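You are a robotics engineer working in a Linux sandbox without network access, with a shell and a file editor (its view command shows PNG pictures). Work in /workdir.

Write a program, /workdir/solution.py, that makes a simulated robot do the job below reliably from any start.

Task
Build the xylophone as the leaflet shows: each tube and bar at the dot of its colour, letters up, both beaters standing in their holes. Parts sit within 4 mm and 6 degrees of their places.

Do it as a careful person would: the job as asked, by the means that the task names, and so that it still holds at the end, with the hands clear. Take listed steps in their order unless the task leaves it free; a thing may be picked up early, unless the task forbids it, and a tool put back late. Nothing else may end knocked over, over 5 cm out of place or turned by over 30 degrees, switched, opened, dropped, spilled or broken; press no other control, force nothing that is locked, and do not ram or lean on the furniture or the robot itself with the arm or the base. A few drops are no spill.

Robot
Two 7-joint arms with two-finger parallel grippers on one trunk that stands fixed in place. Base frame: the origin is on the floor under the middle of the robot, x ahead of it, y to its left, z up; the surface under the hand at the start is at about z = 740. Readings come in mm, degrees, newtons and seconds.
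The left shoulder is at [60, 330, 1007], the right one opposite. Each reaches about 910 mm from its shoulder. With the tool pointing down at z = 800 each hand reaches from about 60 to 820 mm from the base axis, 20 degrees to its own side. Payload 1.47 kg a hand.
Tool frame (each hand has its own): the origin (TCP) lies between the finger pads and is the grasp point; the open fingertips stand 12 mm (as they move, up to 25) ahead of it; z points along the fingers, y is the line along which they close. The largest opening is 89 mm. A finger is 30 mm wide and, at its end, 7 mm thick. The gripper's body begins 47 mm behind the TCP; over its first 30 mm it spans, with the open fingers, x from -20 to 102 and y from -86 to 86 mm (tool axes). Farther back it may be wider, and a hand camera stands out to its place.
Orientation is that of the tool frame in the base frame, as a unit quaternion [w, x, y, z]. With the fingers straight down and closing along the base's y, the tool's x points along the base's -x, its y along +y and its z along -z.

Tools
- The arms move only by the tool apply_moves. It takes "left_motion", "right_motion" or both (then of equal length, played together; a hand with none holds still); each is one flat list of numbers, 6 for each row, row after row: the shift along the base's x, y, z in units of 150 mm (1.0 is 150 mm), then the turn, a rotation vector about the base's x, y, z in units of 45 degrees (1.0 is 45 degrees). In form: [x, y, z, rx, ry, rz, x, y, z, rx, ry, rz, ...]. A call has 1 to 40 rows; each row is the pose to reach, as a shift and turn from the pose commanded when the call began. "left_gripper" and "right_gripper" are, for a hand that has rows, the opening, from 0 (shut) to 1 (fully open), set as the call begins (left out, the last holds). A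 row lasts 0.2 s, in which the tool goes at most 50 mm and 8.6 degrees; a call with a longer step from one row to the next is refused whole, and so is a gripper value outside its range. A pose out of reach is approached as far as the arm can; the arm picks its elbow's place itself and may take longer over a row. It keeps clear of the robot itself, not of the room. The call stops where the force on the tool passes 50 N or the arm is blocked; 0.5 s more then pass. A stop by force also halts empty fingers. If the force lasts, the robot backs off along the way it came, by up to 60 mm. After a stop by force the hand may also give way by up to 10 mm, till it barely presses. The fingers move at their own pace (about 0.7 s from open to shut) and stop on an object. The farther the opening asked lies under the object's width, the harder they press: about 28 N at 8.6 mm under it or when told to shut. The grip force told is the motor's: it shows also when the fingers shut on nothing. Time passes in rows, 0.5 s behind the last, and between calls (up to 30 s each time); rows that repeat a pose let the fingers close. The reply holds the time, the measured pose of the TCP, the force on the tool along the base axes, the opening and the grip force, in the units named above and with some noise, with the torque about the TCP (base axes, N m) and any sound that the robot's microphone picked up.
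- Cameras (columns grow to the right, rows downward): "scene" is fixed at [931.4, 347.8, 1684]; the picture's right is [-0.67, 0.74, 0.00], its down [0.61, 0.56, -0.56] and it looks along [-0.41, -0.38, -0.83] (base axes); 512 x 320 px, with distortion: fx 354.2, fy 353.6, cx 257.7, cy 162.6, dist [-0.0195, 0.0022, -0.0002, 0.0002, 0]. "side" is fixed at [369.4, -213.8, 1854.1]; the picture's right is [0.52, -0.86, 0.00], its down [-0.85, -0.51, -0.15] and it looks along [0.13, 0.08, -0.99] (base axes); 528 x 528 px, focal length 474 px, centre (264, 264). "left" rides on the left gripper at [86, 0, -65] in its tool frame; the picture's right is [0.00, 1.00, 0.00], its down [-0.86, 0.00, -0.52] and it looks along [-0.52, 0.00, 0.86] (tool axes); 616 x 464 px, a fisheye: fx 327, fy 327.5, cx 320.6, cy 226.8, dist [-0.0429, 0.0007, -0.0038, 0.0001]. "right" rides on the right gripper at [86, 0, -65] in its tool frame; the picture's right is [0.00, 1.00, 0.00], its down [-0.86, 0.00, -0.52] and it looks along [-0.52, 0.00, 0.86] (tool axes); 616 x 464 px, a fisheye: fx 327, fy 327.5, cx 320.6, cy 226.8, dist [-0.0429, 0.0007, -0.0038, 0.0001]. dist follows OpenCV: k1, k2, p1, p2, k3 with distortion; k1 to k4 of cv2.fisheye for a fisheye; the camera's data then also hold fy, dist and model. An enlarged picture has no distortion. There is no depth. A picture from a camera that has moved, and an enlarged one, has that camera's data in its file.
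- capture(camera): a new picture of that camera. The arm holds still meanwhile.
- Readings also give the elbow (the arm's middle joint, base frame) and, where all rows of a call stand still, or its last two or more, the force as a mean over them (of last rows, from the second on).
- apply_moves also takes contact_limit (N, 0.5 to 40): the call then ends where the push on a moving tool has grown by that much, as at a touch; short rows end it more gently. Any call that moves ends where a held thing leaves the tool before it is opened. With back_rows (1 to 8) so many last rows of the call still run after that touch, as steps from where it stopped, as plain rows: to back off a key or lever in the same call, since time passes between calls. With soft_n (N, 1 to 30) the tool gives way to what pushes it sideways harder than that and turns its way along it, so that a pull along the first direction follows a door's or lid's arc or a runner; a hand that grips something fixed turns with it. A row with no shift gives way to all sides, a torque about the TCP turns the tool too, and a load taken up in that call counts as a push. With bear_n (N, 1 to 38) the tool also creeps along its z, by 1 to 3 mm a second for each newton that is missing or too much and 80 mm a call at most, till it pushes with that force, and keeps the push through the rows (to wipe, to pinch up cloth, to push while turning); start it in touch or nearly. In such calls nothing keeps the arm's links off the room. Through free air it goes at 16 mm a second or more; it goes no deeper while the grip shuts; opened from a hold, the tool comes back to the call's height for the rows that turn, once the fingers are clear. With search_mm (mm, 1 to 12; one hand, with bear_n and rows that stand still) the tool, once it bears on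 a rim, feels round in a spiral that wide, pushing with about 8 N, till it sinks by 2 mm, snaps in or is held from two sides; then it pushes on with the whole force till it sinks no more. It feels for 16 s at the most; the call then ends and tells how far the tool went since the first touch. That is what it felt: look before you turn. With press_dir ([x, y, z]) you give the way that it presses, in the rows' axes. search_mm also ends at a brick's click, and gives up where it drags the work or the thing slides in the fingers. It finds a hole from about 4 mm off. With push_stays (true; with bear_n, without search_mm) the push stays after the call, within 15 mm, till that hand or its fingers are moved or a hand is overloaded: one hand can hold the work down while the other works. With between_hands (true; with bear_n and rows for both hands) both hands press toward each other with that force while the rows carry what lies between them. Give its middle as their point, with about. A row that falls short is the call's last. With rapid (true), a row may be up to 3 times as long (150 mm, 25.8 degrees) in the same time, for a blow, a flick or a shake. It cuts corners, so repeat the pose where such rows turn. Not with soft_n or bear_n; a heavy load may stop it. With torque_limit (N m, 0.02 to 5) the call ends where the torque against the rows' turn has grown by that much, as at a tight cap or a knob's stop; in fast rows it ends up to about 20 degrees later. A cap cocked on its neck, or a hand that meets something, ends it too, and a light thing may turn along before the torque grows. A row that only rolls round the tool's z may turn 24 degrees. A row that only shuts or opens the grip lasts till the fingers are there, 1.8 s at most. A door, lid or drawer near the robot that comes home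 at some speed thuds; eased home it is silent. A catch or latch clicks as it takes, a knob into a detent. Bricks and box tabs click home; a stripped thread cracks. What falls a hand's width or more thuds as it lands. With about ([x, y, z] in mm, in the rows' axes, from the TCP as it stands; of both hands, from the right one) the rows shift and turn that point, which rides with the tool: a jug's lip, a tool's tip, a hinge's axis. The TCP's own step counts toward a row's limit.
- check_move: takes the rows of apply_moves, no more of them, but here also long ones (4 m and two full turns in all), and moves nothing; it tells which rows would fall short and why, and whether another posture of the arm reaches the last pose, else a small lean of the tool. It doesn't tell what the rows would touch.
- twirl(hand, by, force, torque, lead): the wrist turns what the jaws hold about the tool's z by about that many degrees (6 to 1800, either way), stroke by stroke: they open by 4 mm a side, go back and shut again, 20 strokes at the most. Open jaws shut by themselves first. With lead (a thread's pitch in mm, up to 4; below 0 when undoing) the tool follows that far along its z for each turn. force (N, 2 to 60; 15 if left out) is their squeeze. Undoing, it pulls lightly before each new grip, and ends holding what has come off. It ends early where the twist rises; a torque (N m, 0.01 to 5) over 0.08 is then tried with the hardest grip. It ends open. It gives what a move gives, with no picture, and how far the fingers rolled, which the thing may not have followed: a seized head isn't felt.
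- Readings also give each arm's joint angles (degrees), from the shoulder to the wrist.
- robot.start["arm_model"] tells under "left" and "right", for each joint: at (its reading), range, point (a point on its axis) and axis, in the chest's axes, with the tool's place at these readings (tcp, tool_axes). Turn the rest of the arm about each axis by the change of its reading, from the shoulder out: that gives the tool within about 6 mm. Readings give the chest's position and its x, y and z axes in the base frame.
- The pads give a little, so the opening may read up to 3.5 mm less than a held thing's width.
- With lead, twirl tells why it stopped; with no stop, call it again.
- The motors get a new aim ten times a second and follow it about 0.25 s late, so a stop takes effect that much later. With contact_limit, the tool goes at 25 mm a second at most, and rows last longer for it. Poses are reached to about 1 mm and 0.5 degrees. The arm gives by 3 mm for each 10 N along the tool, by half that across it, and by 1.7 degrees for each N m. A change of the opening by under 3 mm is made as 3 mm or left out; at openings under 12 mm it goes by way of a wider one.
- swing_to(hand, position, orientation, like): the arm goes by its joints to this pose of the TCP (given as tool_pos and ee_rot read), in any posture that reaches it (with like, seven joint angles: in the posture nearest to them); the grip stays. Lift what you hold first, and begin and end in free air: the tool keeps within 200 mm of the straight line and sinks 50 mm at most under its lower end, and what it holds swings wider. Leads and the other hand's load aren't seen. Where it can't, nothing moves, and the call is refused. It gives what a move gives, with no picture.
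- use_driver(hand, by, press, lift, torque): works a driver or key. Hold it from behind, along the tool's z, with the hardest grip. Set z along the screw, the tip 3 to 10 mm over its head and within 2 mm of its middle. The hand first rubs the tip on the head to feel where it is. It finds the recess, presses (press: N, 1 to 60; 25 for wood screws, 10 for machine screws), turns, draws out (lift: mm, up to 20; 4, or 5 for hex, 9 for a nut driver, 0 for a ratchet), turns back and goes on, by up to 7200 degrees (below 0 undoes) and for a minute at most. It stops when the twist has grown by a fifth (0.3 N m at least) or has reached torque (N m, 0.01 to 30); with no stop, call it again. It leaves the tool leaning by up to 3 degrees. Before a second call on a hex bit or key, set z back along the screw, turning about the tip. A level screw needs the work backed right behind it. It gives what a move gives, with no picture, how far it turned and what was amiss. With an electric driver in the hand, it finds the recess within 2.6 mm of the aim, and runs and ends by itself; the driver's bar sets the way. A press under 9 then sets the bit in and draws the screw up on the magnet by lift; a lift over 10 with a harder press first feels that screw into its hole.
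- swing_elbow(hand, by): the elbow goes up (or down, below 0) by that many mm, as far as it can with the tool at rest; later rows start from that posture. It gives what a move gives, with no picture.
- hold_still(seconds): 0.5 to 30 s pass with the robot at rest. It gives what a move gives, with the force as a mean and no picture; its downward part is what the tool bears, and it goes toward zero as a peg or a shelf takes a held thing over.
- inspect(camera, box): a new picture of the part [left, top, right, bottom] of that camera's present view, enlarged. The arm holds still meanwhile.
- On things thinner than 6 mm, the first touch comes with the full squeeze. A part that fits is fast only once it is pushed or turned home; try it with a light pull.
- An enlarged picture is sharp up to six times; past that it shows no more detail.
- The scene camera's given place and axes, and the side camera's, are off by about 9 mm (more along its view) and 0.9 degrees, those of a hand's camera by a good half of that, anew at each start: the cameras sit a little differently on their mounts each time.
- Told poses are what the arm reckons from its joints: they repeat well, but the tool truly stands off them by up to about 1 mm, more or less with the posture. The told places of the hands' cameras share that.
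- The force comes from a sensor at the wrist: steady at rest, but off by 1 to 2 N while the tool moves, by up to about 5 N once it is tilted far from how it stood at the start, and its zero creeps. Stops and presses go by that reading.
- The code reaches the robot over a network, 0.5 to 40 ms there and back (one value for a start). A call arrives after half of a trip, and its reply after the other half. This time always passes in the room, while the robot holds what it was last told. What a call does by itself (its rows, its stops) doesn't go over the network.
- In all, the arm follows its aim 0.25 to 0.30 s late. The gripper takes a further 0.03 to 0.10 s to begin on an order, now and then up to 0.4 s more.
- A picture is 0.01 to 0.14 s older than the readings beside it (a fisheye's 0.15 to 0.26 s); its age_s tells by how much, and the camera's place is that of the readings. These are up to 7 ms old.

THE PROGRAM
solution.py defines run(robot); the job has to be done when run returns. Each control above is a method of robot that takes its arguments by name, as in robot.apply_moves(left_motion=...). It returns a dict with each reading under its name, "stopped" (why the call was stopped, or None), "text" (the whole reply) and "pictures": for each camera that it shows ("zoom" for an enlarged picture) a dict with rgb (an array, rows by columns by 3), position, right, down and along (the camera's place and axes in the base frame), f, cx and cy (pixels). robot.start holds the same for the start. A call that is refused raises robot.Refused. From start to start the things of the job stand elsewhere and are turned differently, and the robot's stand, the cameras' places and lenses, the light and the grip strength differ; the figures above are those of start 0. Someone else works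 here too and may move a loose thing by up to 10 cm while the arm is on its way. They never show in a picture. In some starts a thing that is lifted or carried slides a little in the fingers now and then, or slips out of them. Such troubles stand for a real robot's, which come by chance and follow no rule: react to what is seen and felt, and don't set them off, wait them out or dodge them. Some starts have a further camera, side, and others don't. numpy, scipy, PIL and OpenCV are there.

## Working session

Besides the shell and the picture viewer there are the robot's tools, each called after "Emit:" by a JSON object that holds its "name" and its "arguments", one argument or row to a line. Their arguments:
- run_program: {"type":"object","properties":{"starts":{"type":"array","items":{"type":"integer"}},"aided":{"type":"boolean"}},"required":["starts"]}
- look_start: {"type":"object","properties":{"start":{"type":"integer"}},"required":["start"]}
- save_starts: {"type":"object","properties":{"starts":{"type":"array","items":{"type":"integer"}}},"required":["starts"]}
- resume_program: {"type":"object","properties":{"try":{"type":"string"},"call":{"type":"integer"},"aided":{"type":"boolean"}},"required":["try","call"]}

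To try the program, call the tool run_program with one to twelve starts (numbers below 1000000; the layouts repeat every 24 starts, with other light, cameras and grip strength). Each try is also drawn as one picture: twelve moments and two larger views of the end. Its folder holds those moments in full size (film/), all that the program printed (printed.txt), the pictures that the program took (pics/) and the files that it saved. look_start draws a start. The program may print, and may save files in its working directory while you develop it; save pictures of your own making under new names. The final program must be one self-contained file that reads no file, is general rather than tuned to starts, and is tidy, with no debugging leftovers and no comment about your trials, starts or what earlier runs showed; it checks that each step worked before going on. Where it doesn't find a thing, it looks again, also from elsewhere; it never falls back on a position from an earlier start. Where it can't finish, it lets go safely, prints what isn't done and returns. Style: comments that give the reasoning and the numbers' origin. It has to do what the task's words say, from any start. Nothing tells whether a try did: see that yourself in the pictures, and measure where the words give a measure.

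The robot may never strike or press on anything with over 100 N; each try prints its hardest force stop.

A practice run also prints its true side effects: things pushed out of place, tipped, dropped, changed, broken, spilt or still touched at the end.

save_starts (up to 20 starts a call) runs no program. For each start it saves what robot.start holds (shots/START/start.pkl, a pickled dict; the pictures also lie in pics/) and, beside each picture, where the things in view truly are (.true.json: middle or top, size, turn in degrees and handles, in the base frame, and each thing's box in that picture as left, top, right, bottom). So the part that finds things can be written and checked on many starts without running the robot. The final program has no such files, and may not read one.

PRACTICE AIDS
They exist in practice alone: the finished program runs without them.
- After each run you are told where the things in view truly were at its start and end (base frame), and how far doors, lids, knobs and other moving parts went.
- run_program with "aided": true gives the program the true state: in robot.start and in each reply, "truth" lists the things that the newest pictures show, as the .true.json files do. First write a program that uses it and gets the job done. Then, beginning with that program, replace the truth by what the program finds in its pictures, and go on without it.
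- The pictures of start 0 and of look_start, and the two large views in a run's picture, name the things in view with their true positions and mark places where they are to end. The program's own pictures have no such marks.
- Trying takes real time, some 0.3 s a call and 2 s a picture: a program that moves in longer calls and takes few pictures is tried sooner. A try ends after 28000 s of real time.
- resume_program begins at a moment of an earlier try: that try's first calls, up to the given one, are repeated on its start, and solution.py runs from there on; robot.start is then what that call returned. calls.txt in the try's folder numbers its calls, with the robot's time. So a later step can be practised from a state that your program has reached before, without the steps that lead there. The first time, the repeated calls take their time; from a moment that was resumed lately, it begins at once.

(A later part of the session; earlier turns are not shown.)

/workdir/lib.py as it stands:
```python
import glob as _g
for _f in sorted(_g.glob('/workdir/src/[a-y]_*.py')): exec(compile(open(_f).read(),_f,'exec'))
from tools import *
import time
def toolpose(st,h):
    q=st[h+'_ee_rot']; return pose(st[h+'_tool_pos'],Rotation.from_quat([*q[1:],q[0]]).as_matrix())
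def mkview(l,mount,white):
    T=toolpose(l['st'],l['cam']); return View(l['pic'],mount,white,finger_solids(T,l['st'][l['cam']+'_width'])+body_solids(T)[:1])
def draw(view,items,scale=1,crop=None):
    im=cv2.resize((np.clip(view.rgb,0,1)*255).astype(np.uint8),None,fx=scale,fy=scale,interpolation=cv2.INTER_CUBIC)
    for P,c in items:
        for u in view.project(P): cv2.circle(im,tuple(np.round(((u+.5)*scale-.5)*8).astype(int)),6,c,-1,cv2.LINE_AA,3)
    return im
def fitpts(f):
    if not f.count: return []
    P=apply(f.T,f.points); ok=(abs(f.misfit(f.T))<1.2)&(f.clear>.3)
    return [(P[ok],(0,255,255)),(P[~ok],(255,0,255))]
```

```bash
cd /workdir; cat src/h_job.py
```

```text
# ---------------------------------------------------------------- the job

ATTEMPTS = 24       # for each part; a fall may cost three to four
TOUCH = 5           # N; the force reading is off by up to 2 N while the tool moves


class Job(Scene):
    """Takes the parts to their places one by one."""

    def __init__(self, robot):
        super().__init__(robot)
        self.grip = None        # how the hand at work holds its part
        self.trust = 0.0        # the support of the fit which told that
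        self.misses = []        # the offsets at which the part didn't go in, in this grip

    # ------------------------------------------------------------ planning

    def places(self, part):
        """Puts in its place, where it may be let go once it has entered."""
        return [Put(cost, self.frame.T @ part.place @ lean, min(30, part.travel - part.entered))
                for cost, lean in part.leeway]

    def stands(self, arm, part):
        """Puts on even, open spots of the table, turned so that the next grip comes easily."""
        solids, puts = self.solids(part), []
        here = arm.tool[:3, 3] if part.T is None else part.T[:3, 3]
        costs = (6 * ramp(self.even, 30, 12) + norm(CELLS - here, axis=2) / 150
                 + 6 * ramp(clearance(CELLS[:, :, None] + Z * 20, solids, 130), 130, 30))
        costs[(ROOM.distance(CELLS) > -20) | (CELLS[..., 0] > HANDY)] = np.inf
        for spot in part.stood:
            costs += 6 * (norm(CELLS - spot, axis=2) < 70)
        for _ in range(6):
            best = np.unravel_index(costs.argmin(), costs.shape)
            spot, facing = CELLS[best], heading(arm.shoulder - CELLS[best])
            for cost, attitude in part.stands:
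                rest = part.resting(attitude, TABLE + 5)
                for yaw in part.yaws(rest, 30):
                    T = pose(spot * [1, 1, 0]) @ turn(Z, yaw) @ rest
                    points = part.points(T)
                    free = clearance(points, solids)
                    if free > 12 and ROOM.distance(points).max() < 0:
                        askew = abs(abs(wrap(yaw - facing)) - 70) / 30 * (rest[2, 2] < 0.1)
                        cells = ((points - CELLS[0, 0])[:, :2] / CELL).astype(int)
                        rough = 6 * ramp(self.even[tuple(cells.T)], 12, 0).mean()
                        cramped = 4 * ramp(free, 60, 12)
                        puts.append(Put(costs[best] + cost + askew + rough + cramped, T, 14))
            costs[norm(CELLS - spot, axis=2) < 70] = np.inf
        return puts

    def plan(self, part):
        """Directly to its place if one grip serves at both ends. Else it is set down for a new
        grip, and if there is no room for any grip, it is dragged."""
        solids = self.obstacles(part, part.points(part.T)[:, 2].min())
        at_put = self.obstacles(part)
        arms = [self.left, self.right][::1 if part.T[1, 3] > -60 else -1]

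        def examine(cost, option, bound):
            arm, grip, puts = option
            pick = best_pick(arm, part, grip, solids, bound - cost)
            if pick is None:
                return None
            cost += pick.cost
            put = best_put(arm, pick.tool, part, grip, puts, at_put, bound - cost)
            stands = None if puts is places else puts
            return put and pick._replace(cost=cost + put.cost, stands=stands)

        def directly():
            # To line a part up, the camera has to look down on it, and between the fingers.
            sighted = [g for g in grips if g.span > 10
                       and angle(apply(inv(g.T), CAMERA) - part.leads.mean(0), Z) < 50]
            return cheapest([(grip.cost + 6 * (arm is arms[1]), (arm, grip, places))
                             for arm in arms for grip in sighted], examine)

        def by_a_stand(arm):
            stands = self.stands(arm, part)
            return cheapest([(grip.cost, (arm, grip, stands)) for grip in grips], examine)

        def by_a_drag():
            return best_drag(arms[0], part, solids) or best_drag(arms[1], part, solids)

        grips, places = part.grips(), self.places(part)
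        # Something unknown may be in the fingers' way, so every fourth try is a drag.
        plan = (part.fumbles % 4 == 3 and by_a_drag() or directly() or by_a_stand(arms[0])
                or by_a_stand(arms[1]) or by_a_drag())
        if not plan:
            part.lose(part.T[:3, 3])
            raise Setback("no hand has room and reach to take it")
        return plan

    # ------------------------------------------------------------ taking a part

    def look_from(self, hover, plan, part):
        """Measures the part from the hover. From there it may be hidden, or at the picture's
        edge; so if it isn't clear, a look from straight above is taken too."""
        self.travel(plan.arm, hover, plan.opening)
        known = part.T
        mark = self.look_closely(self.arm.look(), part)
        if mark < SURE and not part.seated:
            seen, part.T = part.T, known
            view = self.look_at(apply(known, part.middle), 200, arm=plan.arm)
            if self.look_closely(view, part) < mark and not part.seated:
                part.T = seen
            self.travel(plan.arm, hover, plan.opening)

    def approach(self, part):
        """Brings a hand over the part and returns the plan, or None if the part is in its place.

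        The part may be moved while the arm is on its way, so the last look comes last.
        """
        seen_from = None
        for attempt in range(8):
            if part.T is None:
                self.search(part)
            if part.seated:
                return None
            plan, before = self.plan(part), apply(part.T, part.middle)
            hover = plan.arm.within_reach(backed(plan.tool, HOVER))
            if seen_from is not None and plan.arm is self.arm and norm(gap(seen_from, hover)) < 18:
                return plan
            self.look_from(hover, plan, part)
            seen_from = None if part.T is None else hover
            if part.T is None:
                part.missed.append(plan.tool)
            # In a tight spot each look may favour another grip, and one of them has to be tried.
            elif attempt > 2 and not part.seated and norm(apply(part.T, part.middle) - before) < 6:
                return plan._replace(tool=pose(apply(part.T, part.middle) - before) @ plan.tool)
        raise Setback("it couldn't be seen clearly")

    def pick(self, part, plan):
        arm = self.arm
        part.missed.append(plan.tool)
        part.fumbles += 1
        # A lying beater is thin, and a picture tells its height badly; so the table is felt for.
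        feel = 12 * (part in self.beaters and part.T[2, 2] < 0.5)
        touched = arm.move(backed(plan.tool, 40), backed(plan.tool, -feel), step=5,
                           opening=plan.opening, contact_limit=TOUCH + 1)
        off = gap(plan.tool, arm.tool)[:3]
        if off[2] > 4 or norm(off) > 4 + feel:
            raise Setback("the fingers met something on the way down")
        if touched:         # the tips come forward as they shut
            self.go(raised(arm.tool, 2))
        arm.set_fingers(0)
        # Taken askew, it may only turn once it is lifted.
        widest = max(plan.grip.span + 8, plan.opening - 16)
        if not arm.holds or not plan.grip.span - 8 < arm.width < widest:
            raise Setback(f"the fingers shut to {arm.width:.0f} mm, not {plan.grip.span:.0f}")
        # The fingers centre the part between them.
        astray = (inv(arm.tool) @ plan.tool @ plan.grip.T - plan.grip.T)[:3, 3]
        self.grip = plan.grip._replace(T=pose(astray * [1, 0, 1]) @ plan.grip.T)
        self.trust, self.misses = 0.0, []
        part.missed.pop()
        part.fumbles = 0
        part.lose(part.T[:3, 3])
        self.go(raised(arm.tool, part.lift), step=15)

    def drag(self, part, plan):
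        """The pads hold better than the table, so the part comes along under the fingertips."""
        arm = self.arm
        part.fumbles = 0
        arm.set_fingers(0)
        self.go(backed(plan.tool, 14))
        # Something low may be in its way, so this drag isn't to be tried twice.
        part.stood += [apply(part.T, part.middle) + plan.drag * t for t in (0, 1)]
        if not arm.move(raised(plan.tool, -14), step=2, contact_limit=TOUCH):
            raise Setback("the fingertips didn't meet it")
        self.go(pose(plan.drag) @ arm.tool, step=5, bear_n=6, press_dir=[0, 0, -1])
        part.T = pose(plan.drag) @ part.T
        self.go(backed(arm.tool, HOVER))

    # ------------------------------------------------------------ with the part in hand

    @property
    def held(self):
        """The pose of the part in the hand."""
        return self.arm.tool @ self.grip.T

    def feel_hold(self):
        if not self.arm.holds:
            raise Setback("it slipped out of the fingers")

    def refit(self, view, shape, play, pivot, slides):
        """The shape's fit where the held part was or, if that is poor, where it may have slid to.

        The slides are shifts, and turns about the pivot, in the tool's axes.
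        """
        tool = self.arm.tool

        def fit(guess, slack=play):
            return Fit(view, shape, tool @ guess, slack, 3, axes=tool[:3, :3])

        # Without clear signs, as with a tube's floor in the shade, it is taken not to have turned.
        best, unturned = fit(self.grip.T), fit(self.grip.T, [*play[:3], 0.25, 0.25, 0.25])
        if unturned.support > best.support - 0.02:
            best = unturned
        # A clear fit before is not given up lightly; a miss tells that it isn't held as thought.
        lead = 0.15 if self.trust > 0.9 else 0.08
        good, lead = (0.9, 0.04) if self.misses else (SURE, lead)
        if best.support < good:
            other = best
            for slide in sorted(slides, key=norm):
                slid = fit(nudge(pose(pivot), slide) @ pose(-pivot) @ self.grip.T)
                other = max(other, slid, key=lambda f: f.support)
                if other.support > 0.93:
                    break
            if other.support > max(best.support + lead, LIKELY):
                best = other
        return best if best.support > 0.55 else None

    def slants(self, angles):
        """Slides that lean the held part's axis toward one pad or the other."""
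        return np.outer(angles, np.r_[0, 0, 0, unit(np.cross(Y, self.grip.T[:3, 2]))])

    def measure_grip(self, view, part):
        """Where the part is in the fingers now. It can slide and turn between the pads, and
        friction may hold it a little aslant, as it lay."""
        if part in self.beaters:        # only the ball is fitted here, and it shows no turn
            shifts = np.arange(-12, 13, 4)
            shape, slides = part.ball, grid(shifts, [0], shifts, [0], [0], [0])
        else:
            shape, slides = part, [
                *grid(np.arange(-12, 13, 6), [0], [-5, 0, 5, 10], [0], np.arange(-30, 31, 5), [0]),
                *grid([-6, 0, 6], [0], [0, 6], [0], np.arange(-90, 91, 5), [0]),
                *self.slants(np.arange(-12, 13, 3))]
        fit = self.refit(view, shape, part.play, Z * 17, slides)
        if fit is None:
            raise Setback("it isn't seen well in the fingers")
        # A small change that is seen less clearly comes from edges behind the part.
        held = inv(self.arm.tool) @ fit.T
        if fit.support > self.trust - 0.03 or norm(gap(self.grip.T, held)) > 2.5:
            self.grip, self.trust = self.grip._replace(T=held), fit.support

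    def measure_tip(self, view, beater):
        """A beater's tip and its socket are a mere 9 pixels wide, so the picture is enlarged."""
        close = self.arm.enlarge(view, apply(self.held, beater.leads[0]))
        # It may have stood a little aslant when it was taken, and swung between the pads since.
        slants = self.slants(np.arange(-6, 7))
        swings = np.outer(np.arange(-24, 24.1, 1.5), np.r_[0, 0, 0, Y])
        for shape, swing, slides in ((beater.shaft, 0.05, slants),
                                     (beater.tip, 2, [*swings, *slants])):
            play = [0.01, 0.01, 0.01, 1, swing, 1]
            fit = self.refit(close, shape, play, self.grip.T[:3, 3], slides)
            if fit and fit.count > 24:      # a stub behind the ball would fit anywhere
                self.grip = self.grip._replace(T=inv(self.arm.tool) @ fit.T)
        socket = self.frame.T @ pose(Frame.SOCKETS[beater.slot])
        shaft = cylinder(self.held, 2, -beater.length, 0)
        fit = Fit(close, self.frame.socket, socket, [4, 4, 0.01, 1, 1, 1], 6, [shaft])
        if fit.support > 0.65:
            self.set_frame(pose(gap(socket, fit.T)[:3]) @ self.frame.T)

    def steer(self, goal, **options):
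        """Takes the held part straight to that pose. Returns whether it touched something."""
        T = goal @ inv(self.grip.T)
        stopped = self.arm.move(T, **options)
        self.feel_hold()
        if not stopped and norm(gap(self.arm.tool, T)[:3]) > 5:
            raise Setback("the arm doesn't reach there")
        return bool(stopped)

    def choose_put(self, part, puts):
        put = best_put(self.arm, self.arm.tool, part, self.grip, puts, self.obstacles(part))
        if put is None:
            raise Setback("it can't be put there as it is held")
        return put

    def hover(self, part, put, offset):
        """Carries the part to so far from the put and measures it there."""
        T = put.goal @ inv(self.grip.T)
        over = self.arm.within_reach(pose(offset) @ T)
        # Till it has been seen in the fingers, it may have swung down between the pads.
        points = part.points(self.grip.T)
        droop = norm(points, axis=1).max() + (points @ over[2, :3]).min()
        self.carry(over, part.solids(self.grip.T), 0 if self.trust else droop)
        self.feel_hold()
        if norm(gap(self.arm.tool, over)[:3]) > 5:
            part.missed.append(T)
            raise Setback("the arm doesn't reach there")
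        view = self.arm.look()
        self.measure_grip(view, part)
        return view

    def line_up(self, part, offset):
        """Holds the part so far from where it enters, and measures it and the frame in one
        picture. Returns the put."""
        put = self.choose_put(part, self.places(part))
        for _ in range(4):
            shift = self.frame.T[:3, :3] @ (offset + Z * part.travel)
            view = self.hover(part, put, shift)
            if not self.follow_frame(view, part.solids(self.held)):
                self.go(self.arm.within_reach(raised(self.arm.tool, 130)))
                fit = self.spot_frame(self.arm.look(), part.solids(self.held))
                if fit is None:
                    raise Setback("the frame isn't seen where it was")
                self.set_frame(fit.T)
            elif part in self.beaters:
                self.measure_tip(view, part)
            put = self.choose_put(part, self.places(part))
            if norm(gap(self.held, pose(shift) @ put.goal)) < 4 + offset[2] / 3:
                break
        return put

    def likeliest(self, part):
        """Where the hole most likely is after the misses so far, counted from where it is seen.

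        The arm lands up to 0.5 mm off its aim, which is most of the clearance. If the part has
        turned between the pads unseen, it is much farther off, but only along them.
        """
        spots = grid(np.arange(-6, 6.1, 0.5), np.arange(-6, 6.1, 0.5), [0])     # in clearances
        off, across = norm(spots, axis=1), spots @ self.arm.tool[:3, 1]
        odds = np.exp(-(off / 2) ** 2) + 0.4 * np.exp(-(off / 6) ** 2 - across ** 2)
        for miss in self.misses:
            odds *= 0.5 + ramp(norm(spots[:, :2] - miss[:2] / part.clearance, axis=1), 0.5, 1.5)
        return spots[odds.argmax()] * part.clearance

    def insert(self, part):
        """Tries gently to enter. A miss may turn the part in the fingers, so it is measured
        anew each time; after eight misses, a new grip is the better hope."""
        while len(self.misses) < 8:
            self.line_up(part, part.lookout)
            put = self.line_up(part, Z * 10)
            entry = raised(put.goal, part.travel)
            aim = pose(self.likeliest(part)) @ entry
            self.steer(raised(aim, 7))
            self.steer(raised(aim, 4))
            if not self.steer(raised(aim, -part.entered), step=1.5, contact_limit=TOUCH):
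                # On from where it went in. Should it bind, it slides home once it is let go.
                # A beater's tip may have passed beside the frame, so the hole's bottom is felt for.
                T, feel = self.held, 10 * (part in self.beaters and put.drop == 0)
                down = raised(T, put.goal[2, 3] + put.drop - feel - T[2, 3])
                if not self.steer(down, step=4, contact_limit=TOUCH + 1) and feel:
                    raise Setback("its tip has missed the frame")
                self.let_go(part)
                self.check(self.arm.look(), part)
                if not part.seated:
                    raise Setback("it isn't seen in its place")
                return
            self.misses.append((apply(self.held, part.leads) - apply(entry, part.leads)).mean(0))
            self.trust = 0.0
            self.steer(raised(aim, 20))
        raise Setback("it doesn't go in")

    def set_down(self, part, stands):
        """Sets the held part on the table, or as gently as can be right where it is."""
        arm = self.arm
        with contextlib.suppress(Setback):
            self.hover(part, self.choose_put(part, stands), Z * 45)
            goal = self.choose_put(part, stands).goal
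            self.carry(raised(goal, 15) @ inv(self.grip.T), part.solids(self.grip.T))
        self.feel_hold()
        down = raised(arm.tool, TABLE - 6 - part.points(self.held)[:, 2].min())
        arm.move(arm.within_reach(down), step=3, contact_limit=TOUCH)
        self.feel_hold()
        self.let_go(part)
        part.stood.append(apply(part.T, part.middle))

    def let_go(self, part):
        arm = self.arm
        part.T, self.grip = self.held, None
        arm.set_fingers(max(arm.width + SLACKEN + 1, 14))   # in a hold, the opening reads low
        self.go(backed(arm.tool, 28), step=10)
        self.go(arm.within_reach(backed(arm.tool, 30)))

    def recover(self, part):
        """After a setback: leaves the hand empty and in free air."""
        arm = self.arm
        if self.grip and arm.holds:
            self.trust = 0.0
            with contextlib.suppress(Setback):
                return self.set_down(part, self.stands(arm, part))
        if self.grip:
            part.lose(self.held[:3, 3])
            self.grip = None
        if arm:
            arm.set_fingers(max(arm.width + SLACKEN, 36))
            arm.move(arm.within_reach(backed(arm.tool, HOVER)))

    # ------------------------------------------------------------ the whole

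    def install(self, part):
        """Works on the part till it is seen in its place, or three approaches in a row fail."""
        fruitless, upset = 0, False
        for _ in range(ATTEMPTS):
            if part.seated or fruitless == 3:
                return
            fruitless += 1
            try:
                if upset:
                    self.review_frame()
                    upset = False
                plan = self.approach(part)
                fruitless = 0
                if plan is None:
                    return
                if plan.grip is None:
                    self.drag(part, plan)
                    continue
                self.pick(part, plan)
                if plan.stands:
                    self.set_down(part, plan.stands)
                else:
                    self.insert(part)
            except Setback as setback:
                print(f"{part.name}: {setback}")
                if isinstance(setback, Lost):
                    return
                self.recover(part)
                upset = True

    def inspect(self):
        """A last look at all that shows; the tubes were checked before they were covered."""
        self.review_frame()
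        for parts in (self.bars[:3], self.bars[3:], self.beaters):
            middle = np.mean([part.place[:3, 3] for part in parts], 0)
            view = self.look_at(apply(self.frame.T, middle), 230, 20)
            for part in parts:
                if part.seated:
                    self.check(view, part)

    def build(self):
        for arm in (self.left, self.right):
            arm.swing(arm.home)
        self.take_stock()
        for _ in range(2):
            for part in self.parts:
                # A bar would cover the hole for its tube.
                if part not in self.bars or self.tubes[part.slot].seated:
                    self.install(part)
            self.inspect()
            if all(part.seated for part in self.parts):
                break


def run(robot):
    job = Job(robot)
    for step in (job.build, job.park):
        try:
            step()
        except Setback as setback:
            print(setback)
    missing = [part.name for part in job.parts if not part.seated]
    print("Not in place: " + ", ".join(missing) if missing else "The xylophone is built.")
```

```bash
cd /workdir; cat src/g_scene.py
```

```text
# ---------------------------------------------------------------- where things are

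CERTAIN = 0.85      # a mark that not even a recorder's joint gets, which is much like a tube
SURE = 0.8          # true fits mostly get marks above this
FAIR = 0.72         # chance fits stay below this
LIKELY = 0.6        # worth a closer look
ASLANT = 47         # the hand's tilt for a look without the glare that comes from straight above
CELL = 4.0
CELLS = grid(np.arange(440, 841, CELL), np.arange(-400, 521, CELL), [TABLE]).reshape(101, -1, 3)


def table(top):
    return Solid(np.eye(4), (0, -900, 0), (1200, 900, top))


class Scene:
    """Keeps track of the frame and the parts, and takes the hands round them."""

    def __init__(self, robot):
        readings = dict(robot.start)
        self.left, self.right = Arm(robot, readings, "left"), Arm(robot, readings, "right")
        self.frame, self.board = Frame(), Board()
        self.tubes, self.bars = [Tube(i) for i in range(6)], [Bar(i) for i in range(6)]
        self.beaters = [Beater(i, self.board) for i in range(2)]
        self.parts = [*self.tubes, *self.bars, *self.beaters]
        self.even = np.zeros(CELLS.shape[:2])   # how far round each cell no edge was seen
        self.arm = None                         # the one that is away from home
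        self.surveyed, self.stock = [], []      # the table's first pictures, and all found in them

    def solids(self, without=None):
        solids = [] if self.frame.T is None else self.frame.solids(self.frame.T)
        for part in self.parts:
            if part is not without and part.T is not None:
                solids += part.solids(part.T)
        return solids + self.board.block

    def obstacles(self, part, level=TABLE + 5):
        """Also what is low: the tubes' board, and the table as high as the other boards on it."""
        return [*self.solids(part), *self.board.slab, table(np.clip(level, TABLE, TABLE + 5))]

    # ------------------------------------------------------------ getting about

    def go(self, *waypoints, **options):
        stopped = self.arm.move(*waypoints, **options)
        if stopped:
            raise Setback(f"the {self.arm.side} arm was stopped: {stopped}")

    def carry(self, goal, load=(), droop=0.0):
        """Takes hand and load to the goal, no higher than keeps them 15 mm clear on the way.

        The frame is easily pushed, so it is cleared even if the load hangs lower by the droop.
        """
        arm = self.arm
        points = np.vstack([hand_points(round(arm.width))[::3], *(s.surface(8) for s in load)])
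        solids = [*self.solids(), table(TABLE + 25)]        # for low things that aren't known
        if droop > 15:
            solids.append(self.frame.solids(raised(self.frame.T, Frame.PIN_TOP + droop - 15))[0])
        way = [arm.tool, *arm.between(arm.tool, goal, 16)]
        heights = []
        for T in way:
            clear = (rise for rise in range(0, 300, 8)
                     if clearance(apply(T, points) + Z * rise, solids, 20) > 15)
            heights.append(T[2, 3] + next(clear, 300))
        # Rise a step early and sink a step late, and don't dip between two obstacles.
        heights, highest_so_far = maximum_filter1d(heights, 3), np.maximum.accumulate
        heights = np.minimum(highest_so_far(heights), highest_so_far(heights[::-1])[::-1])
        way = [arm.within_reach(raised(T, z - T[2, 3])) for T, z in zip(way, heights)]
        self.go(*way, goal, step=24)

    def travel(self, arm, goal, opening):
        """Takes an empty hand to the goal: on a long way up, across by the joints, and down."""
        if self.arm not in (None, arm):
            self.park()
        self.arm = arm
        if arm.width > opening + 10:        # the goal may have no room for wider fingers
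            arm.set_fingers(opening)
        if norm(gap(arm.tool, goal)) < 70:
            self.carry(goal)
            if arm.width < opening - 10:
                arm.set_fingers(opening)
            return
        # A swing may sink by 50 mm. Nothing stands higher than the beaters, wherever they are.
        top = max([TABLE + 180, *(p.T[2, 3] for p in self.beaters if p.T is not None)]) + 75
        hand = hand_points(OPEN)
        up, over = (arm.within_reach(raised(T, max(0, top - apply(T, hand)[:, 2].min())))
                    for T in (arm.tool, goal))
        if norm(gap(arm.tool, up)) > 5:
            self.go(up)
        if arm.swing(over):
            raise Setback(f"the {arm.side} arm was stopped on its way")
        self.go(goal, opening=opening)

    def park(self):
        if self.arm:
            self.travel(self.arm, self.arm.home, OPEN)
            self.arm = None

    def look_at(self, target, distance, tilt=31, bearing=0, arm=None):
        """A picture from that far; from higher where the hand has no room, and from more to the
        side where the wrist would be straight."""
        if arm is None:
            near = self.left if target[1] > 0 else self.right
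            arm = self.arm if self.arm and target[1] * self.arm.sign > -100 else near
        T = min((arm.viewpoint(np.asarray(target, float), side * arm.sign, tilt, distance)
                 for side in (bearing, bearing + 40)), key=lambda T: arm.strain(T) > 3)
        while arm.room([T], OPEN, self.solids()) < 25:
            T = arm.within_reach(raised(T, 15))
        self.travel(arm, T, OPEN)
        return arm.look()

    # ------------------------------------------------------------ the frame

    def fit_frame(self, view, guess, screens=()):
        slack = [10, 10, 10, 1.5, 1.5, 4]       # enough for a camera not yet calibrated
        for reach in (8, 3):
            built_in = [s for p in self.parts if p.seated for s in p.solids(guess @ p.place)]
            fit = Fit(view, self.frame, guess, slack, reach, [*screens, *built_in])
            guess = fit.T
        return fit

    def spot_frame(self, view, screens=()):
        """The frame's fit, wherever it stands in the picture; None if it isn't there."""
        layers = self.frame.template([bar.slot for bar in self.bars if bar.seated])
        fits = [self.fit_frame(view, pose((x, y, DECK)) @ turn(Z, yaw + half), screens)
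                for _, x, y, yaw in scan(view, layers, (600, 0), 280, np.arange(0, 360, 4), 4, 6)
                for half in (0, 180)]
        best = max(fits, key=lambda fit: fit.support * ramp(fit.count, 0, 100))
        return best if best.support > 0.77 and best.count > 80 else None

    def set_frame(self, T):
        self.frame.T = T
        for part in self.parts:
            if part.seated:
                part.T = T @ part.place

    def find_frame(self, arm):
        for x, y, height in ((590, 120, 380), (540, 20, 320), (680, 40, 340), (600, 250, 340)):
            fit = self.spot_frame(self.look_at((x, y * arm.sign, DECK), height, arm=arm))
            if fit:
                return self.set_frame(fit.T)
        raise Setback("the frame wasn't found")

    def review_frame(self):
        if not self.follow_frame(self.look_at(self.frame.T[:3, 3], 280)):
            self.find_frame(self.arm)

    def calibrate_camera(self, arm):
        """The frame is seen from all round; what is left over is the camera's mount error."""
        for _ in range(3):
            if self.frame.T is None:
                self.find_frame(arm)
            fits = []
            # Only views off its middle tell the camera's roll from the frame's turn.
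            for x, y, bearing, tilt in ((0, 130, 70, 31), (0, 0, -40, 52), (0, -80, -70, 31),
                                        (-100, 0, 0, 31), (0, 0, 0, 15)):
                target = self.frame.T[:3, 3] + (x, y * arm.sign, 0)
                view = self.look_at(target, 260, tilt, bearing, arm)
                fit = self.fit_frame(view, self.frame.T)
                if fit.support < 0.77:
                    fit = self.spot_frame(view)
                if fit:
                    fits.append(fit)
                    self.frame.T = fit.T
            if len(fits) >= 4:
                mount, T, misfit = calibrate(fits)
                if misfit < 5:
                    arm.mount = mount
                    return self.set_frame(T)
            self.frame.T = None
        raise Setback(f"the {arm.side} camera couldn't be calibrated")

    def follow_frame(self, view, screens=()):
        """Measures the frame anew. Returns False if it is seen not to be where it was."""
        screens = [*screens, *(s for p in self.parts if p.T is not None for s in p.solids(p.T))]
        level = pose((*self.frame.T[:2, 3], DECK)) @ turn(Z, heading(self.frame.T[:3, 0]))
        fit = Fit(view, self.frame, level, [2, 2, 0.5, 0.1, 0.1, 1], 3, screens)
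        if fit.support < SURE:
            wider = Fit(view, self.frame, level, [8, 8, 0.5, 0.1, 0.1, 3], 8, screens)
            fit = wider if wider.support > max(fit.support + 0.1, FAIR) else fit
        if fit.count > 60 and fit.support > 0.6:
            self.set_frame(fit.T)
        return fit.count <= 60 or fit.support > 0.6

    # ------------------------------------------------------------ the parts

    def stranger(self, part, T):
        """Whether some other thing of the part's colour has lain there from the beginning."""
        upper = apply(T, part.outline(T)[0])
        return part.stuff in COLOURS and any(
            ((view.sample(part.stuff, view.project(upper)[None]) > 0.6) & view.sees(upper)
             & ~hidden(view.eye, upper, self.stock, 15)).mean() > 0.15 for view in self.surveyed)

    def spot(self, view, part, centre, radius, rests, mistaken=()):
        """The part's best sighting in the picture, as (mark, pose)."""
        screens = self.solids(part)
        twins = [solid for other in self.parts if other is not part and other.stuff == part.stuff
                 and other.T is not None for solid in other.solids(other.T)]

        def possible(T):
            """Not inside the frame, in mid-air or off the table, and not the other part of its
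            colour, seen nearer than it is."""
            beyond, points = 2 * apply(T, part.outline(T)[0]) - view.eye, part.points(T)
            return (screens[0].distance(T[:3, 3]) > 0
                    and clearance(points, [*screens, table(TABLE + 20)]) < 25
                    and 330 < points[:, 0].mean() < 900
                    and hidden(view.eye, beyond, twins, 2).mean() < 0.5
                    and all(norm(apply(T, part.middle) - wrong) > 15 for wrong in mistaken))

        def weigh(sightings, handicap=0.0):
            return [(mark - handicap - 0.17 * (mark > 0.5 and self.stranger(part, T)), T)
                    for mark, T in sightings if possible(T)]

        found = [(0.0, None)]
        for order, rest in enumerate(rests):
            found += weigh(part.sightings(view, rest, centre, radius, screens), 0.03 * (order > 0))
            found.sort(key=lambda sighting: -sighting[0])
            if found[0][0] > CERTAIN:
                return found[0]
        better = weigh(part.shake(view, mark, T, screens) for mark, T in found[:4] if mark > 0.35)
        return max([found[0], *better], key=lambda sighting: sighting[0])

    def note_even_spots(self, view):
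        seen = view.sees(CELLS.reshape(-1, 3), self.solids()[:1]).reshape(self.even.shape)
        even = seen & (view.sample("uneven", view.project(CELLS)) < 0.5)
        radius = CELL * cv2.distanceTransform(np.uint8(even), cv2.DIST_L2, 5)
        self.even = np.maximum(self.even, radius)

    def survey(self, arm, parts, spots):
        """Looks down on the spots and keeps each part's best sighting. Returns the pictures."""
        marks, views = dict.fromkeys(parts, LIKELY), []
        for x, y in spots:
            views.append(view := self.look_at((x, y, TABLE), 370, arm=arm))
            self.note_even_spots(view)
            for part in parts:
                if marks[part] < SURE + 0.1:
                    mark, T = self.spot(view, part, view.eye, 290, part.rests()[:part.comes])
                    if mark > marks[part]:
                        marks[part], part.T = mark, T
        return views

    def take_stock(self):
        """Finds all the things: the bars lie on the right, the tubes and beaters on the left."""
        self.calibrate_camera(self.right)
        views = self.survey(self.right, self.bars, [(540, -300), (720, -300)])
        self.calibrate_camera(self.left)
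        views += self.survey(self.left, self.tubes + self.beaters,
                             [(500, 170), (500, 360), (690, 280)])
        self.surveyed, self.stock = views, self.solids()
        self.note_board()

    def note_board(self):
        """The beaters tell roughly where their board is, and its outline tells the rest."""
        if all(beater.T is not None for beater in self.beaters):
            a, b = sorted((beater.T[:2, 3] for beater in self.beaters), key=lambda point: -point[1])
            if abs(norm(b - a) - 80) < 15:
                guess = pose((*(a + b) / 2, TABLE)) @ turn(Z, heading(b - a) + 90)
                view = self.look_at(apply(guess, X * Board.FRONT / 2), 300)
                fit = Fit(view, self.board, guess, [3, 3, 0.1, 0.1, 0.1, 3], 15, self.solids())
                self.board.put(fit.T)

    def confirm(self, part):
        """A look-alike doesn't stay where it is when it is seen nearer and from other sides."""
        for tilt, bearing in ((ASLANT, -45), (ASLANT, 45), (15, 0)):
            before = apply(part.T, part.middle)
            mark = self.look_closely(self.look_at(before, 220, tilt, bearing), part)
            if mark <= LIKELY:
                return False
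            doubtful = norm(apply(part.T, part.middle) - before) > 12 or self.stranger(part, part.T)
            if part.seated or mark > (CERTAIN if doubtful else FAIR):
                return True
        return False

    def search(self, part):
        """Looks for the part all over the table, beginning where it was last."""
        first, mistaken = part.last_seen, []
        rests = part.rests() + part.odd_rests()
        spots = sorted(grid([500, 700], np.linspace(-380, 380, 5)), key=lambda p: norm(p - first))
        for spot in [first, *spots, *(spot + (90, 60) for spot in spots[:4])]:
            view = self.look_at((*spot, TABLE), 370, ASLANT if spot is first else 31)
            self.note_even_spots(view)
            for _ in range(2):
                mark, part.T = self.spot(view, part, view.eye, 250, rests, mistaken)
                if mark < LIKELY:
                    break
                mistaken.append(apply(part.T, part.middle))
                if self.confirm(part):
                    return
            part.lose(first)
        raise Lost("it wasn't found")

    def look_closely(self, view, wanted):
        """Measures the wanted part and its neighbours anew, and returns the wanted one's mark."""
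        centre = apply(wanted.T, wanted.middle)
        for part in [p for p in self.parts if p is not wanted and not p.seated] + [wanted]:
            mark, T, rests, screens = 0.0, None, part.rests(), self.solids(part)
            if part.T is not None:
                middle = apply(part.T, part.middle)
                if part is not wanted and (norm(middle - centre) > 170
                                           or part.in_sight(view, part.T, screens) < 0.7):
                    continue
                mark, T = part.shake(view, *part.judge(view, part.T, screens), screens)
                rests.insert(0, pose(-middle * [1, 1, 0]) @ part.T)
            if mark < SURE:
                again = self.spot(view, part, centre if T is None else middle, 130, rests)
                if again[0] > mark + 0.05:
                    mark, T = again
            if mark > (LIKELY if part is wanted else SURE):
                part.T = T
            elif part.T is not None and (part is wanted or mark < 0.35):
                part.lose(middle)
        if mark > LIKELY and norm((wanted.T - self.frame.T @ wanted.place)[:3, 3]) < 10:
            self.check(view, wanted)
        return mark

    def check(self, view, part):
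        """Notes whether the part is seen to sit in its place."""
        self.follow_frame(view)
        place = self.frame.T @ part.place
        part.seated = part.sits(view, place, self.solids(part))
        if part.seated:
            part.T = place
```

```bash
cd /workdir; cat dbg.py; cat lg.sh; ls runs | tail -30; ls runs/027_start140; cat runs/027_start140/printed.txt | head -60
```

```text
from lib import *
import sys,os,re
PARTS=[*[Tube(i) for i in range(6)],*[Bar(i) for i in range(6)],Beater(0,Board()),Beater(1,Board())]; BY={p.name:p for p in PARTS}; BY['frame']=Frame()
class Run:
    def __init__(s,name):
        s.dir=sorted(glob.glob(f'/workdir/runs/{name}*'))[0]; s.V,s.F=pickle.load(open(s.dir+'/log.pkl','rb'))
        s.files=sorted((f for f in glob.glob(s.dir+'/pics/*.png') if not os.path.basename(f).startswith('000')),key=lambda f:int(os.path.basename(f).split('_')[0]))
        s.files=s.files[len(s.files)-len(s.V):]
    def view(s,i):
        d=s.V[i]; pic=dict(d['pic'],rgb=cv2.imread(s.files[i])[...,::-1].copy())
        v=View(pic,d['mount'],d['white'],finger_solids(d['tool'],d['width'])+body_solids(d['tool'])[:1]); v.d=d; return v
    def screens(s,i,name):
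        d=s.V[i]; out=[] if name=='frame' or d['frame'] is None else Frame().solids(d['frame'])
        for p,(T,_) in zip(PARTS,d['parts']):
            if T is not None and p.name!=name: out+=p.solids(T)
        return out
    def job(s,i):
        import types
        st=int(s.dir.split('start')[-1].split('_')[0]); J=Job(types.SimpleNamespace(start=pickle.load(open(f'/workdir/shots/{st%24}/start.pkl','rb'))))
        d=s.V[i]; J.frame.T=d['frame']
        for p,(T,x) in zip(J.parts,d['parts']): p.T,p.seated=T,x
        for a in (J.left,J.right):
            T=d['tool'] if a.side==d['side'] else a.home; x,y,z,w=Rotation.from_matrix(T[:3,:3]).as_quat()
            a.readings.update({a.side+'_tool_pos':T[:3,3],a.side+'_ee_rot':[w,x,y,z],a.side+'_width':d['width']})
        J.arm=getattr(J,d['side']); J.grip=d['grip'] and Grip(*d['grip']); J.even[:]=d['even'] if d.get('even',np.zeros(1)).shape==J.even.shape else 30; J.board.slab=[Solid(T,-h,h) for T,h in d.get('board',[])]; J.board.block=[Solid(T,-h,h) for T,h in d.get('block',[])]
        ids=[int(x) for x in dict.fromkeys(re.findall(r' spot v(\d+)',open(s.dir+'/log.txt').read().split('INSTALL')[0]))]
        if i>max(ids):
            if not hasattr(s,'sv'):
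                s.sv=[s.view(k) for k in ids]
            J.surveyed,J.stock=s.sv,s.screens(max(ids)+1,'')
        return J
    def best(s,i,name):
        f=[f for f in s.F if f[0]==i and f[1]==name]; return max(f,key=lambda f:f[3]*min(1,f[4]/60)) if f else None
def crop(v,fit,size=400,pad=1.25):
    uv=v.project(apply(fit.T,fit.points)); c=(uv.max(0)+uv.min(0))/2; r=max(20,(uv.max(0)-uv.min(0)).max()/2*pad); k=size/(2*r)
    M=np.array([[k,0,size/2-k*c[0]],[0,k,size/2-k*c[1]]]); im=cv2.warpAffine((np.clip(v.rgb,0,1)*255).astype(np.uint8),M,(size,size),flags=cv2.INTER_CUBIC)
    for P,col in fitpts(fit):
        for u in v.project(P): cv2.circle(im,tuple(np.round((u@M[:,:2].T+M[:,2])*8).astype(int)),9,col,-1,cv2.LINE_AA,3)
    return im
def label(im,t): cv2.putText(im,t,(4,14),0,.45,(255,255,0),1,cv2.LINE_AA); return im
if __name__=='__main__':
    ims=[]; r=None
    for a in sys.argv[1:]:
        if ':' not in a: r=Run(a); continue
        i,name=a.split(':'); i=int(i); v=r.view(i); name=name.replace('_',' ')
        if not name: ims.append(label(draw(v,[]),a)); continue
        b=r.best(i,name)
        if b is None: print("no fit",a); continue
        f=Fit(v,BY[name],b[2],[.01]*6,1,r.screens(i,name)); ims.append(label(crop(v,f),f'{a} {f.support:.2f}'))
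    sheet(ims,4 if max(i.shape[1] for i in ims)<500 else 3,'a')
#!/bin/bash
# lg.sh run [pattern] : condensed log
for d in /workdir/runs/$1; do echo "== $d"; grep -v "^  #" $d/log.txt | grep -v "^ spot\|astray\|^ frame True" | sed 's/np.float64//g' | cut -c1-${2:-150}; done
025_start120
025_start121
025_start122
025_start123
025_start124
025_start125
025_start126
025_start127
025_start128
025_start129
025_start130
025_start131
026_start0
026_start10
026_start14
026_start17
026_start21
026_start5
027_start132
027_start133
027_start134
027_start135
027_start136
027_start137
027_start138
027_start139
027_start140
027_start141
027_start142
027_start143
calls.txt
film
film.png
log.pkl
log.txt
pics
printed.txt
solution.py
red tube: the left arm was stopped: stopped in row 4 (left hand): the held thing left the tool
red tube: the fingers met something on the way down
red tube: the fingers met something on the way down
red tube: the fingers met something on the way down
red tube: the fingers met something on the way down
red tube: the fingers met something on the way down
red tube: the fingers met something on the way down
red tube: the fingers met something on the way down
red tube: the fingers met something on the way down
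green bar: the right arm was stopped: stopped in row 5 (right hand): the held thing left the tool
The xylophone is built.
```

```bash
cd /workdir; export OMP_NUM_THREADS=1; ./lg.sh 027_start140 190 | sed -n 1,120p; python3 dbg.py 027_start140 19: 21: 25: 29: 33: 37:
```

```text
== /workdir/runs/027_start140
CAL right [-1.09 1.28 11.03 -0.06 0.29 0.14] frame [580.6 -124.1 838] 81.5
CAL left [2.49 -2.75 1.26 0.48 -0.21 0.01] frame [580.3 -123.3 838] 81.6
BOARD ('[755.3 181.9]', (-1.0), 1.0, 94)
INSTALL red tube call 62 cpu 26
 close v17 0.94 [605 279 827] 
 PICK 2.5 l az45 tilt41 lean-0 open 49 direct
SETBACK #71 the left arm was stopped: stopped in row 4 (left hand): the held thing left the tool
 SPOT v19 red tube 0.97 [619 377 767] 
 close v20 0.87 [623 380 757] 
 close v21 0.94 [623 379 757] 
 PICK 6.4 l az110 tilt-39 lean-2 open 49 direct
SETBACK #94 the fingers met something on the way down
 close v23 0.93 [623 380 757] 
 PICK 8.8 l az-70 tilt60 lean2 open 49 direct
SETBACK #109 the fingers met something on the way down
 close v25 0.95 [623 379 758] 
 close v26 0.94 [623 379 757] 
 PICK 9.7 l az109 tilt-32 lean13 open 49 direct
SETBACK #126 the fingers met something on the way down
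 close v28 0.83 [622 379 757] 
 DRAG 1.0 l az-10 tilt0 lean0 [1 20 0]
 close v29 0.9 [620 395 757] 
 close v30 0.93 [619 395 757] 
 PICK 7.9 l az108 tilt-39 lean9 open 49 direct
SETBACK #152 the fingers met something on the way down
 close v32 0.91 [620 396 758] 
 PICK 9.3 l az-71 tilt60 lean6 open 49 direct
SETBACK #167 the fingers met something on the way down
 close v34 0.95 [620 396 758] 
 PICK 10.5 l az109 tilt-17 lean-6 open 49 direct
SETBACK #182 the fingers met something on the way down
 close v36 0.91 [621 395 759] 
 DRAG 2.4 l az-11 tilt0 lean0 [-15 45 0]
 close v37 0.94 [615 440 757] 
 close v38 0.96 [615 439 757] 
 PICK 7.2 l az99 tilt-39 lean-7 open 49 direct
SETBACK #208 the fingers met something on the way down
 close v40 0.97 [615 438 757] 
 PICK 8.4 l az99 tilt-32 lean8 open 49 direct
SETBACK #223 the fingers met something on the way down
 close v42 0.91 [615 439 757] 
 PICK 9.3 l az-80 tilt60 lean7 open 49 direct
 grip v43 0.92/146 best0.92 [-1.1 0 1.8 -0.1 0 0.1] 
 grip v44 0.93/146 best0.94 [0.3 0.3 0.1 0 0.1 0] 
 peck in az157 tilt-27 lean-0
 let go [560 -260 856] tilt 0
 CHECK v45 red tube 0.96 [0.4 -0.1 0.1 -0.1 0 0] 
INSTALL orange tube call 254 cpu 244
 close v46 1.0 [544 145 821] 
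 PICK 2.8 l az45 tilt33 lean-0 open 49 direct
 grip v47 0.94/83 best0.94 [0.1 -0.2 0.3 -0.1 0 0] 
 grip v48 0.90/83 best0.92 [-0.1 0.4 -0.4 -0.1 0 0] 
 peck in az-83 tilt33 lean0
 let go [567 -214 858] tilt 0
 CHECK v49 orange tube 1.0 [0.5 0.2 0.2 0.3 -0.3 0] 
INSTALL yellow tube call 274 cpu 247
 close v50 1.0 [684 143 814] 
 PICK 2.0 l az-75 tilt33 lean-0 open 49 direct
 grip v51 0.94/83 best0.94 [-0.8 0 0.8 0 0 0] 
 grip v52 0.98/83 best0.98 [0.2 -0.1 0.2 0 0 0] 
 peck in az-83 tilt33 lean-0
 let go [574 -170 856] tilt 0
 CHECK v53 yellow tube 1.0 [0.5 -0.3 1 0.2 -0.1 0] 
INSTALL green tube call 294 cpu 249
 close v54 1.0 [616 224 802] 
 PICK 2.1 l az-75 tilt33 lean-0 open 49 direct
 grip v55 0.96/85 best0.96 [0.4 0.3 -0.2 0 -0.1 0] 
 grip v56 0.97/85 best0.97 [-0.3 -0.2 -0.2 -0.3 -0.4 -0.2] 
 peck in az-83 tilt33 lean-0
 let go [580 -124 858] tilt 0
 CHECK v57 green tube 0.99 [0.3 -0.4 0.3 0.2 0.2 0] 
INSTALL blue tube call 314 cpu 250
 close v58 1.0 [546 226 796] 
 PICK 2.2 l az-75 tilt33 lean-0 open 49 direct
 grip v59 0.98/82 best0.98 [-2.1 0.1 0.8 0 1.1 0] 
 grip v60 0.98/82 best0.98 [0 -0.2 0.1 0 0 0] 
 peck in az-99 tilt32 lean-0
 let go [586 -79 856] tilt 0
 CHECK v61 blue tube 0.97 [-0.4 -0.6 0.6 -0.1 -0.8 0] 
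INSTALL purple tube call 334 cpu 251
 close v62 0.9 [749 46 783] 
 PICK 3.6 l az15 tilt24 lean0 open 49 direct
 grip v63 1.00/78 best1.00 [-0.5 0.2 0.7 0 -1.4 0] 
 grip v64 1.00/78 best1.00 [0 0.2 0.2 0 0 0] 
 peck in az6 tilt25 lean-0
 let go [594 -33 861] tilt 0
 CHECK v65 purple tube 1.0 [0.6 0.5 0.1 -0.1 1.1 0] 
INSTALL red bar call 353 cpu 253
 close v66 1.0 [631 -431 767] 
 PICK 2.6 r az-90 tilt-0 lean0 open 48 direct
 grip v67 0.98/106 best0.98 [-0.6 0.3 0.3 0 0.1 -0.1] 
 grip v68 1.00/106 best1.00 [0.2 -0.1 -0.7 0 0 0] 
 peck in az-9 tilt-0 lean0
 let go [560 -260 872] tilt 0
 CHECK v69 red bar 0.98 [0.3 0.3 -0.3 0 0.3 0] 
INSTALL orange bar call 376 cpu 256
 close v70 0.93 [805 -432 768] 
 PICK 8.5 r az90 tilt-0 lean10 open 50 direct
 grip v71 0.94/124 best0.98 [-0.6 0.6 1.3 0 -0.1 -0.1] 
 grip v72 0.97/124 best0.98 [0.1 -0.1 -0.1 0 -0.1 0] 
 peck in az-8 tilt0 lean11
 let go [566 -215 874] tilt 0
 CHECK v73 orange bar 0.9 [0.1 0.2 0 0 0.5 0.2] 
INSTALL yellow bar call 396 cpu 261
 close v74 1.0 [515 -431 767] 
 PICK 4.0 r az-90 tilt16 lean0 open 48 direct
 grip v75 0.98/107 best0.98 [-0.4 0.2 -0.1 0.1 -0.3 -0.3] 
 grip v76 0.97/108 best0.97 [0.3 -0.2 -0.1 0 -0.1 0.1] 
 peck in az-8 tilt17 lean0
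 let go [574 -170 874] tilt 0
 CHECK v77 yellow bar 0.98 [0 -0.4 0 -0.2 0.2 0.1] 
INSTALL green bar call 416 cpu 263
 close v78 1.0 [689 -431 767] 
 PICK 3.5 r az-90 tilt16 lean1 open 48 direct
SETBACK #423 the right arm was stopped: stopped in row 5 (right hand): the held thing left the tool
 SPOT v80 green bar 0.98 [687 -431 766] 
 close v81 1.0 [686 -432 767] 
 close v82 1.0 [686 -432 766] 
 PICK 3.6 r az90 tilt15 lean0 open 48 direct
```

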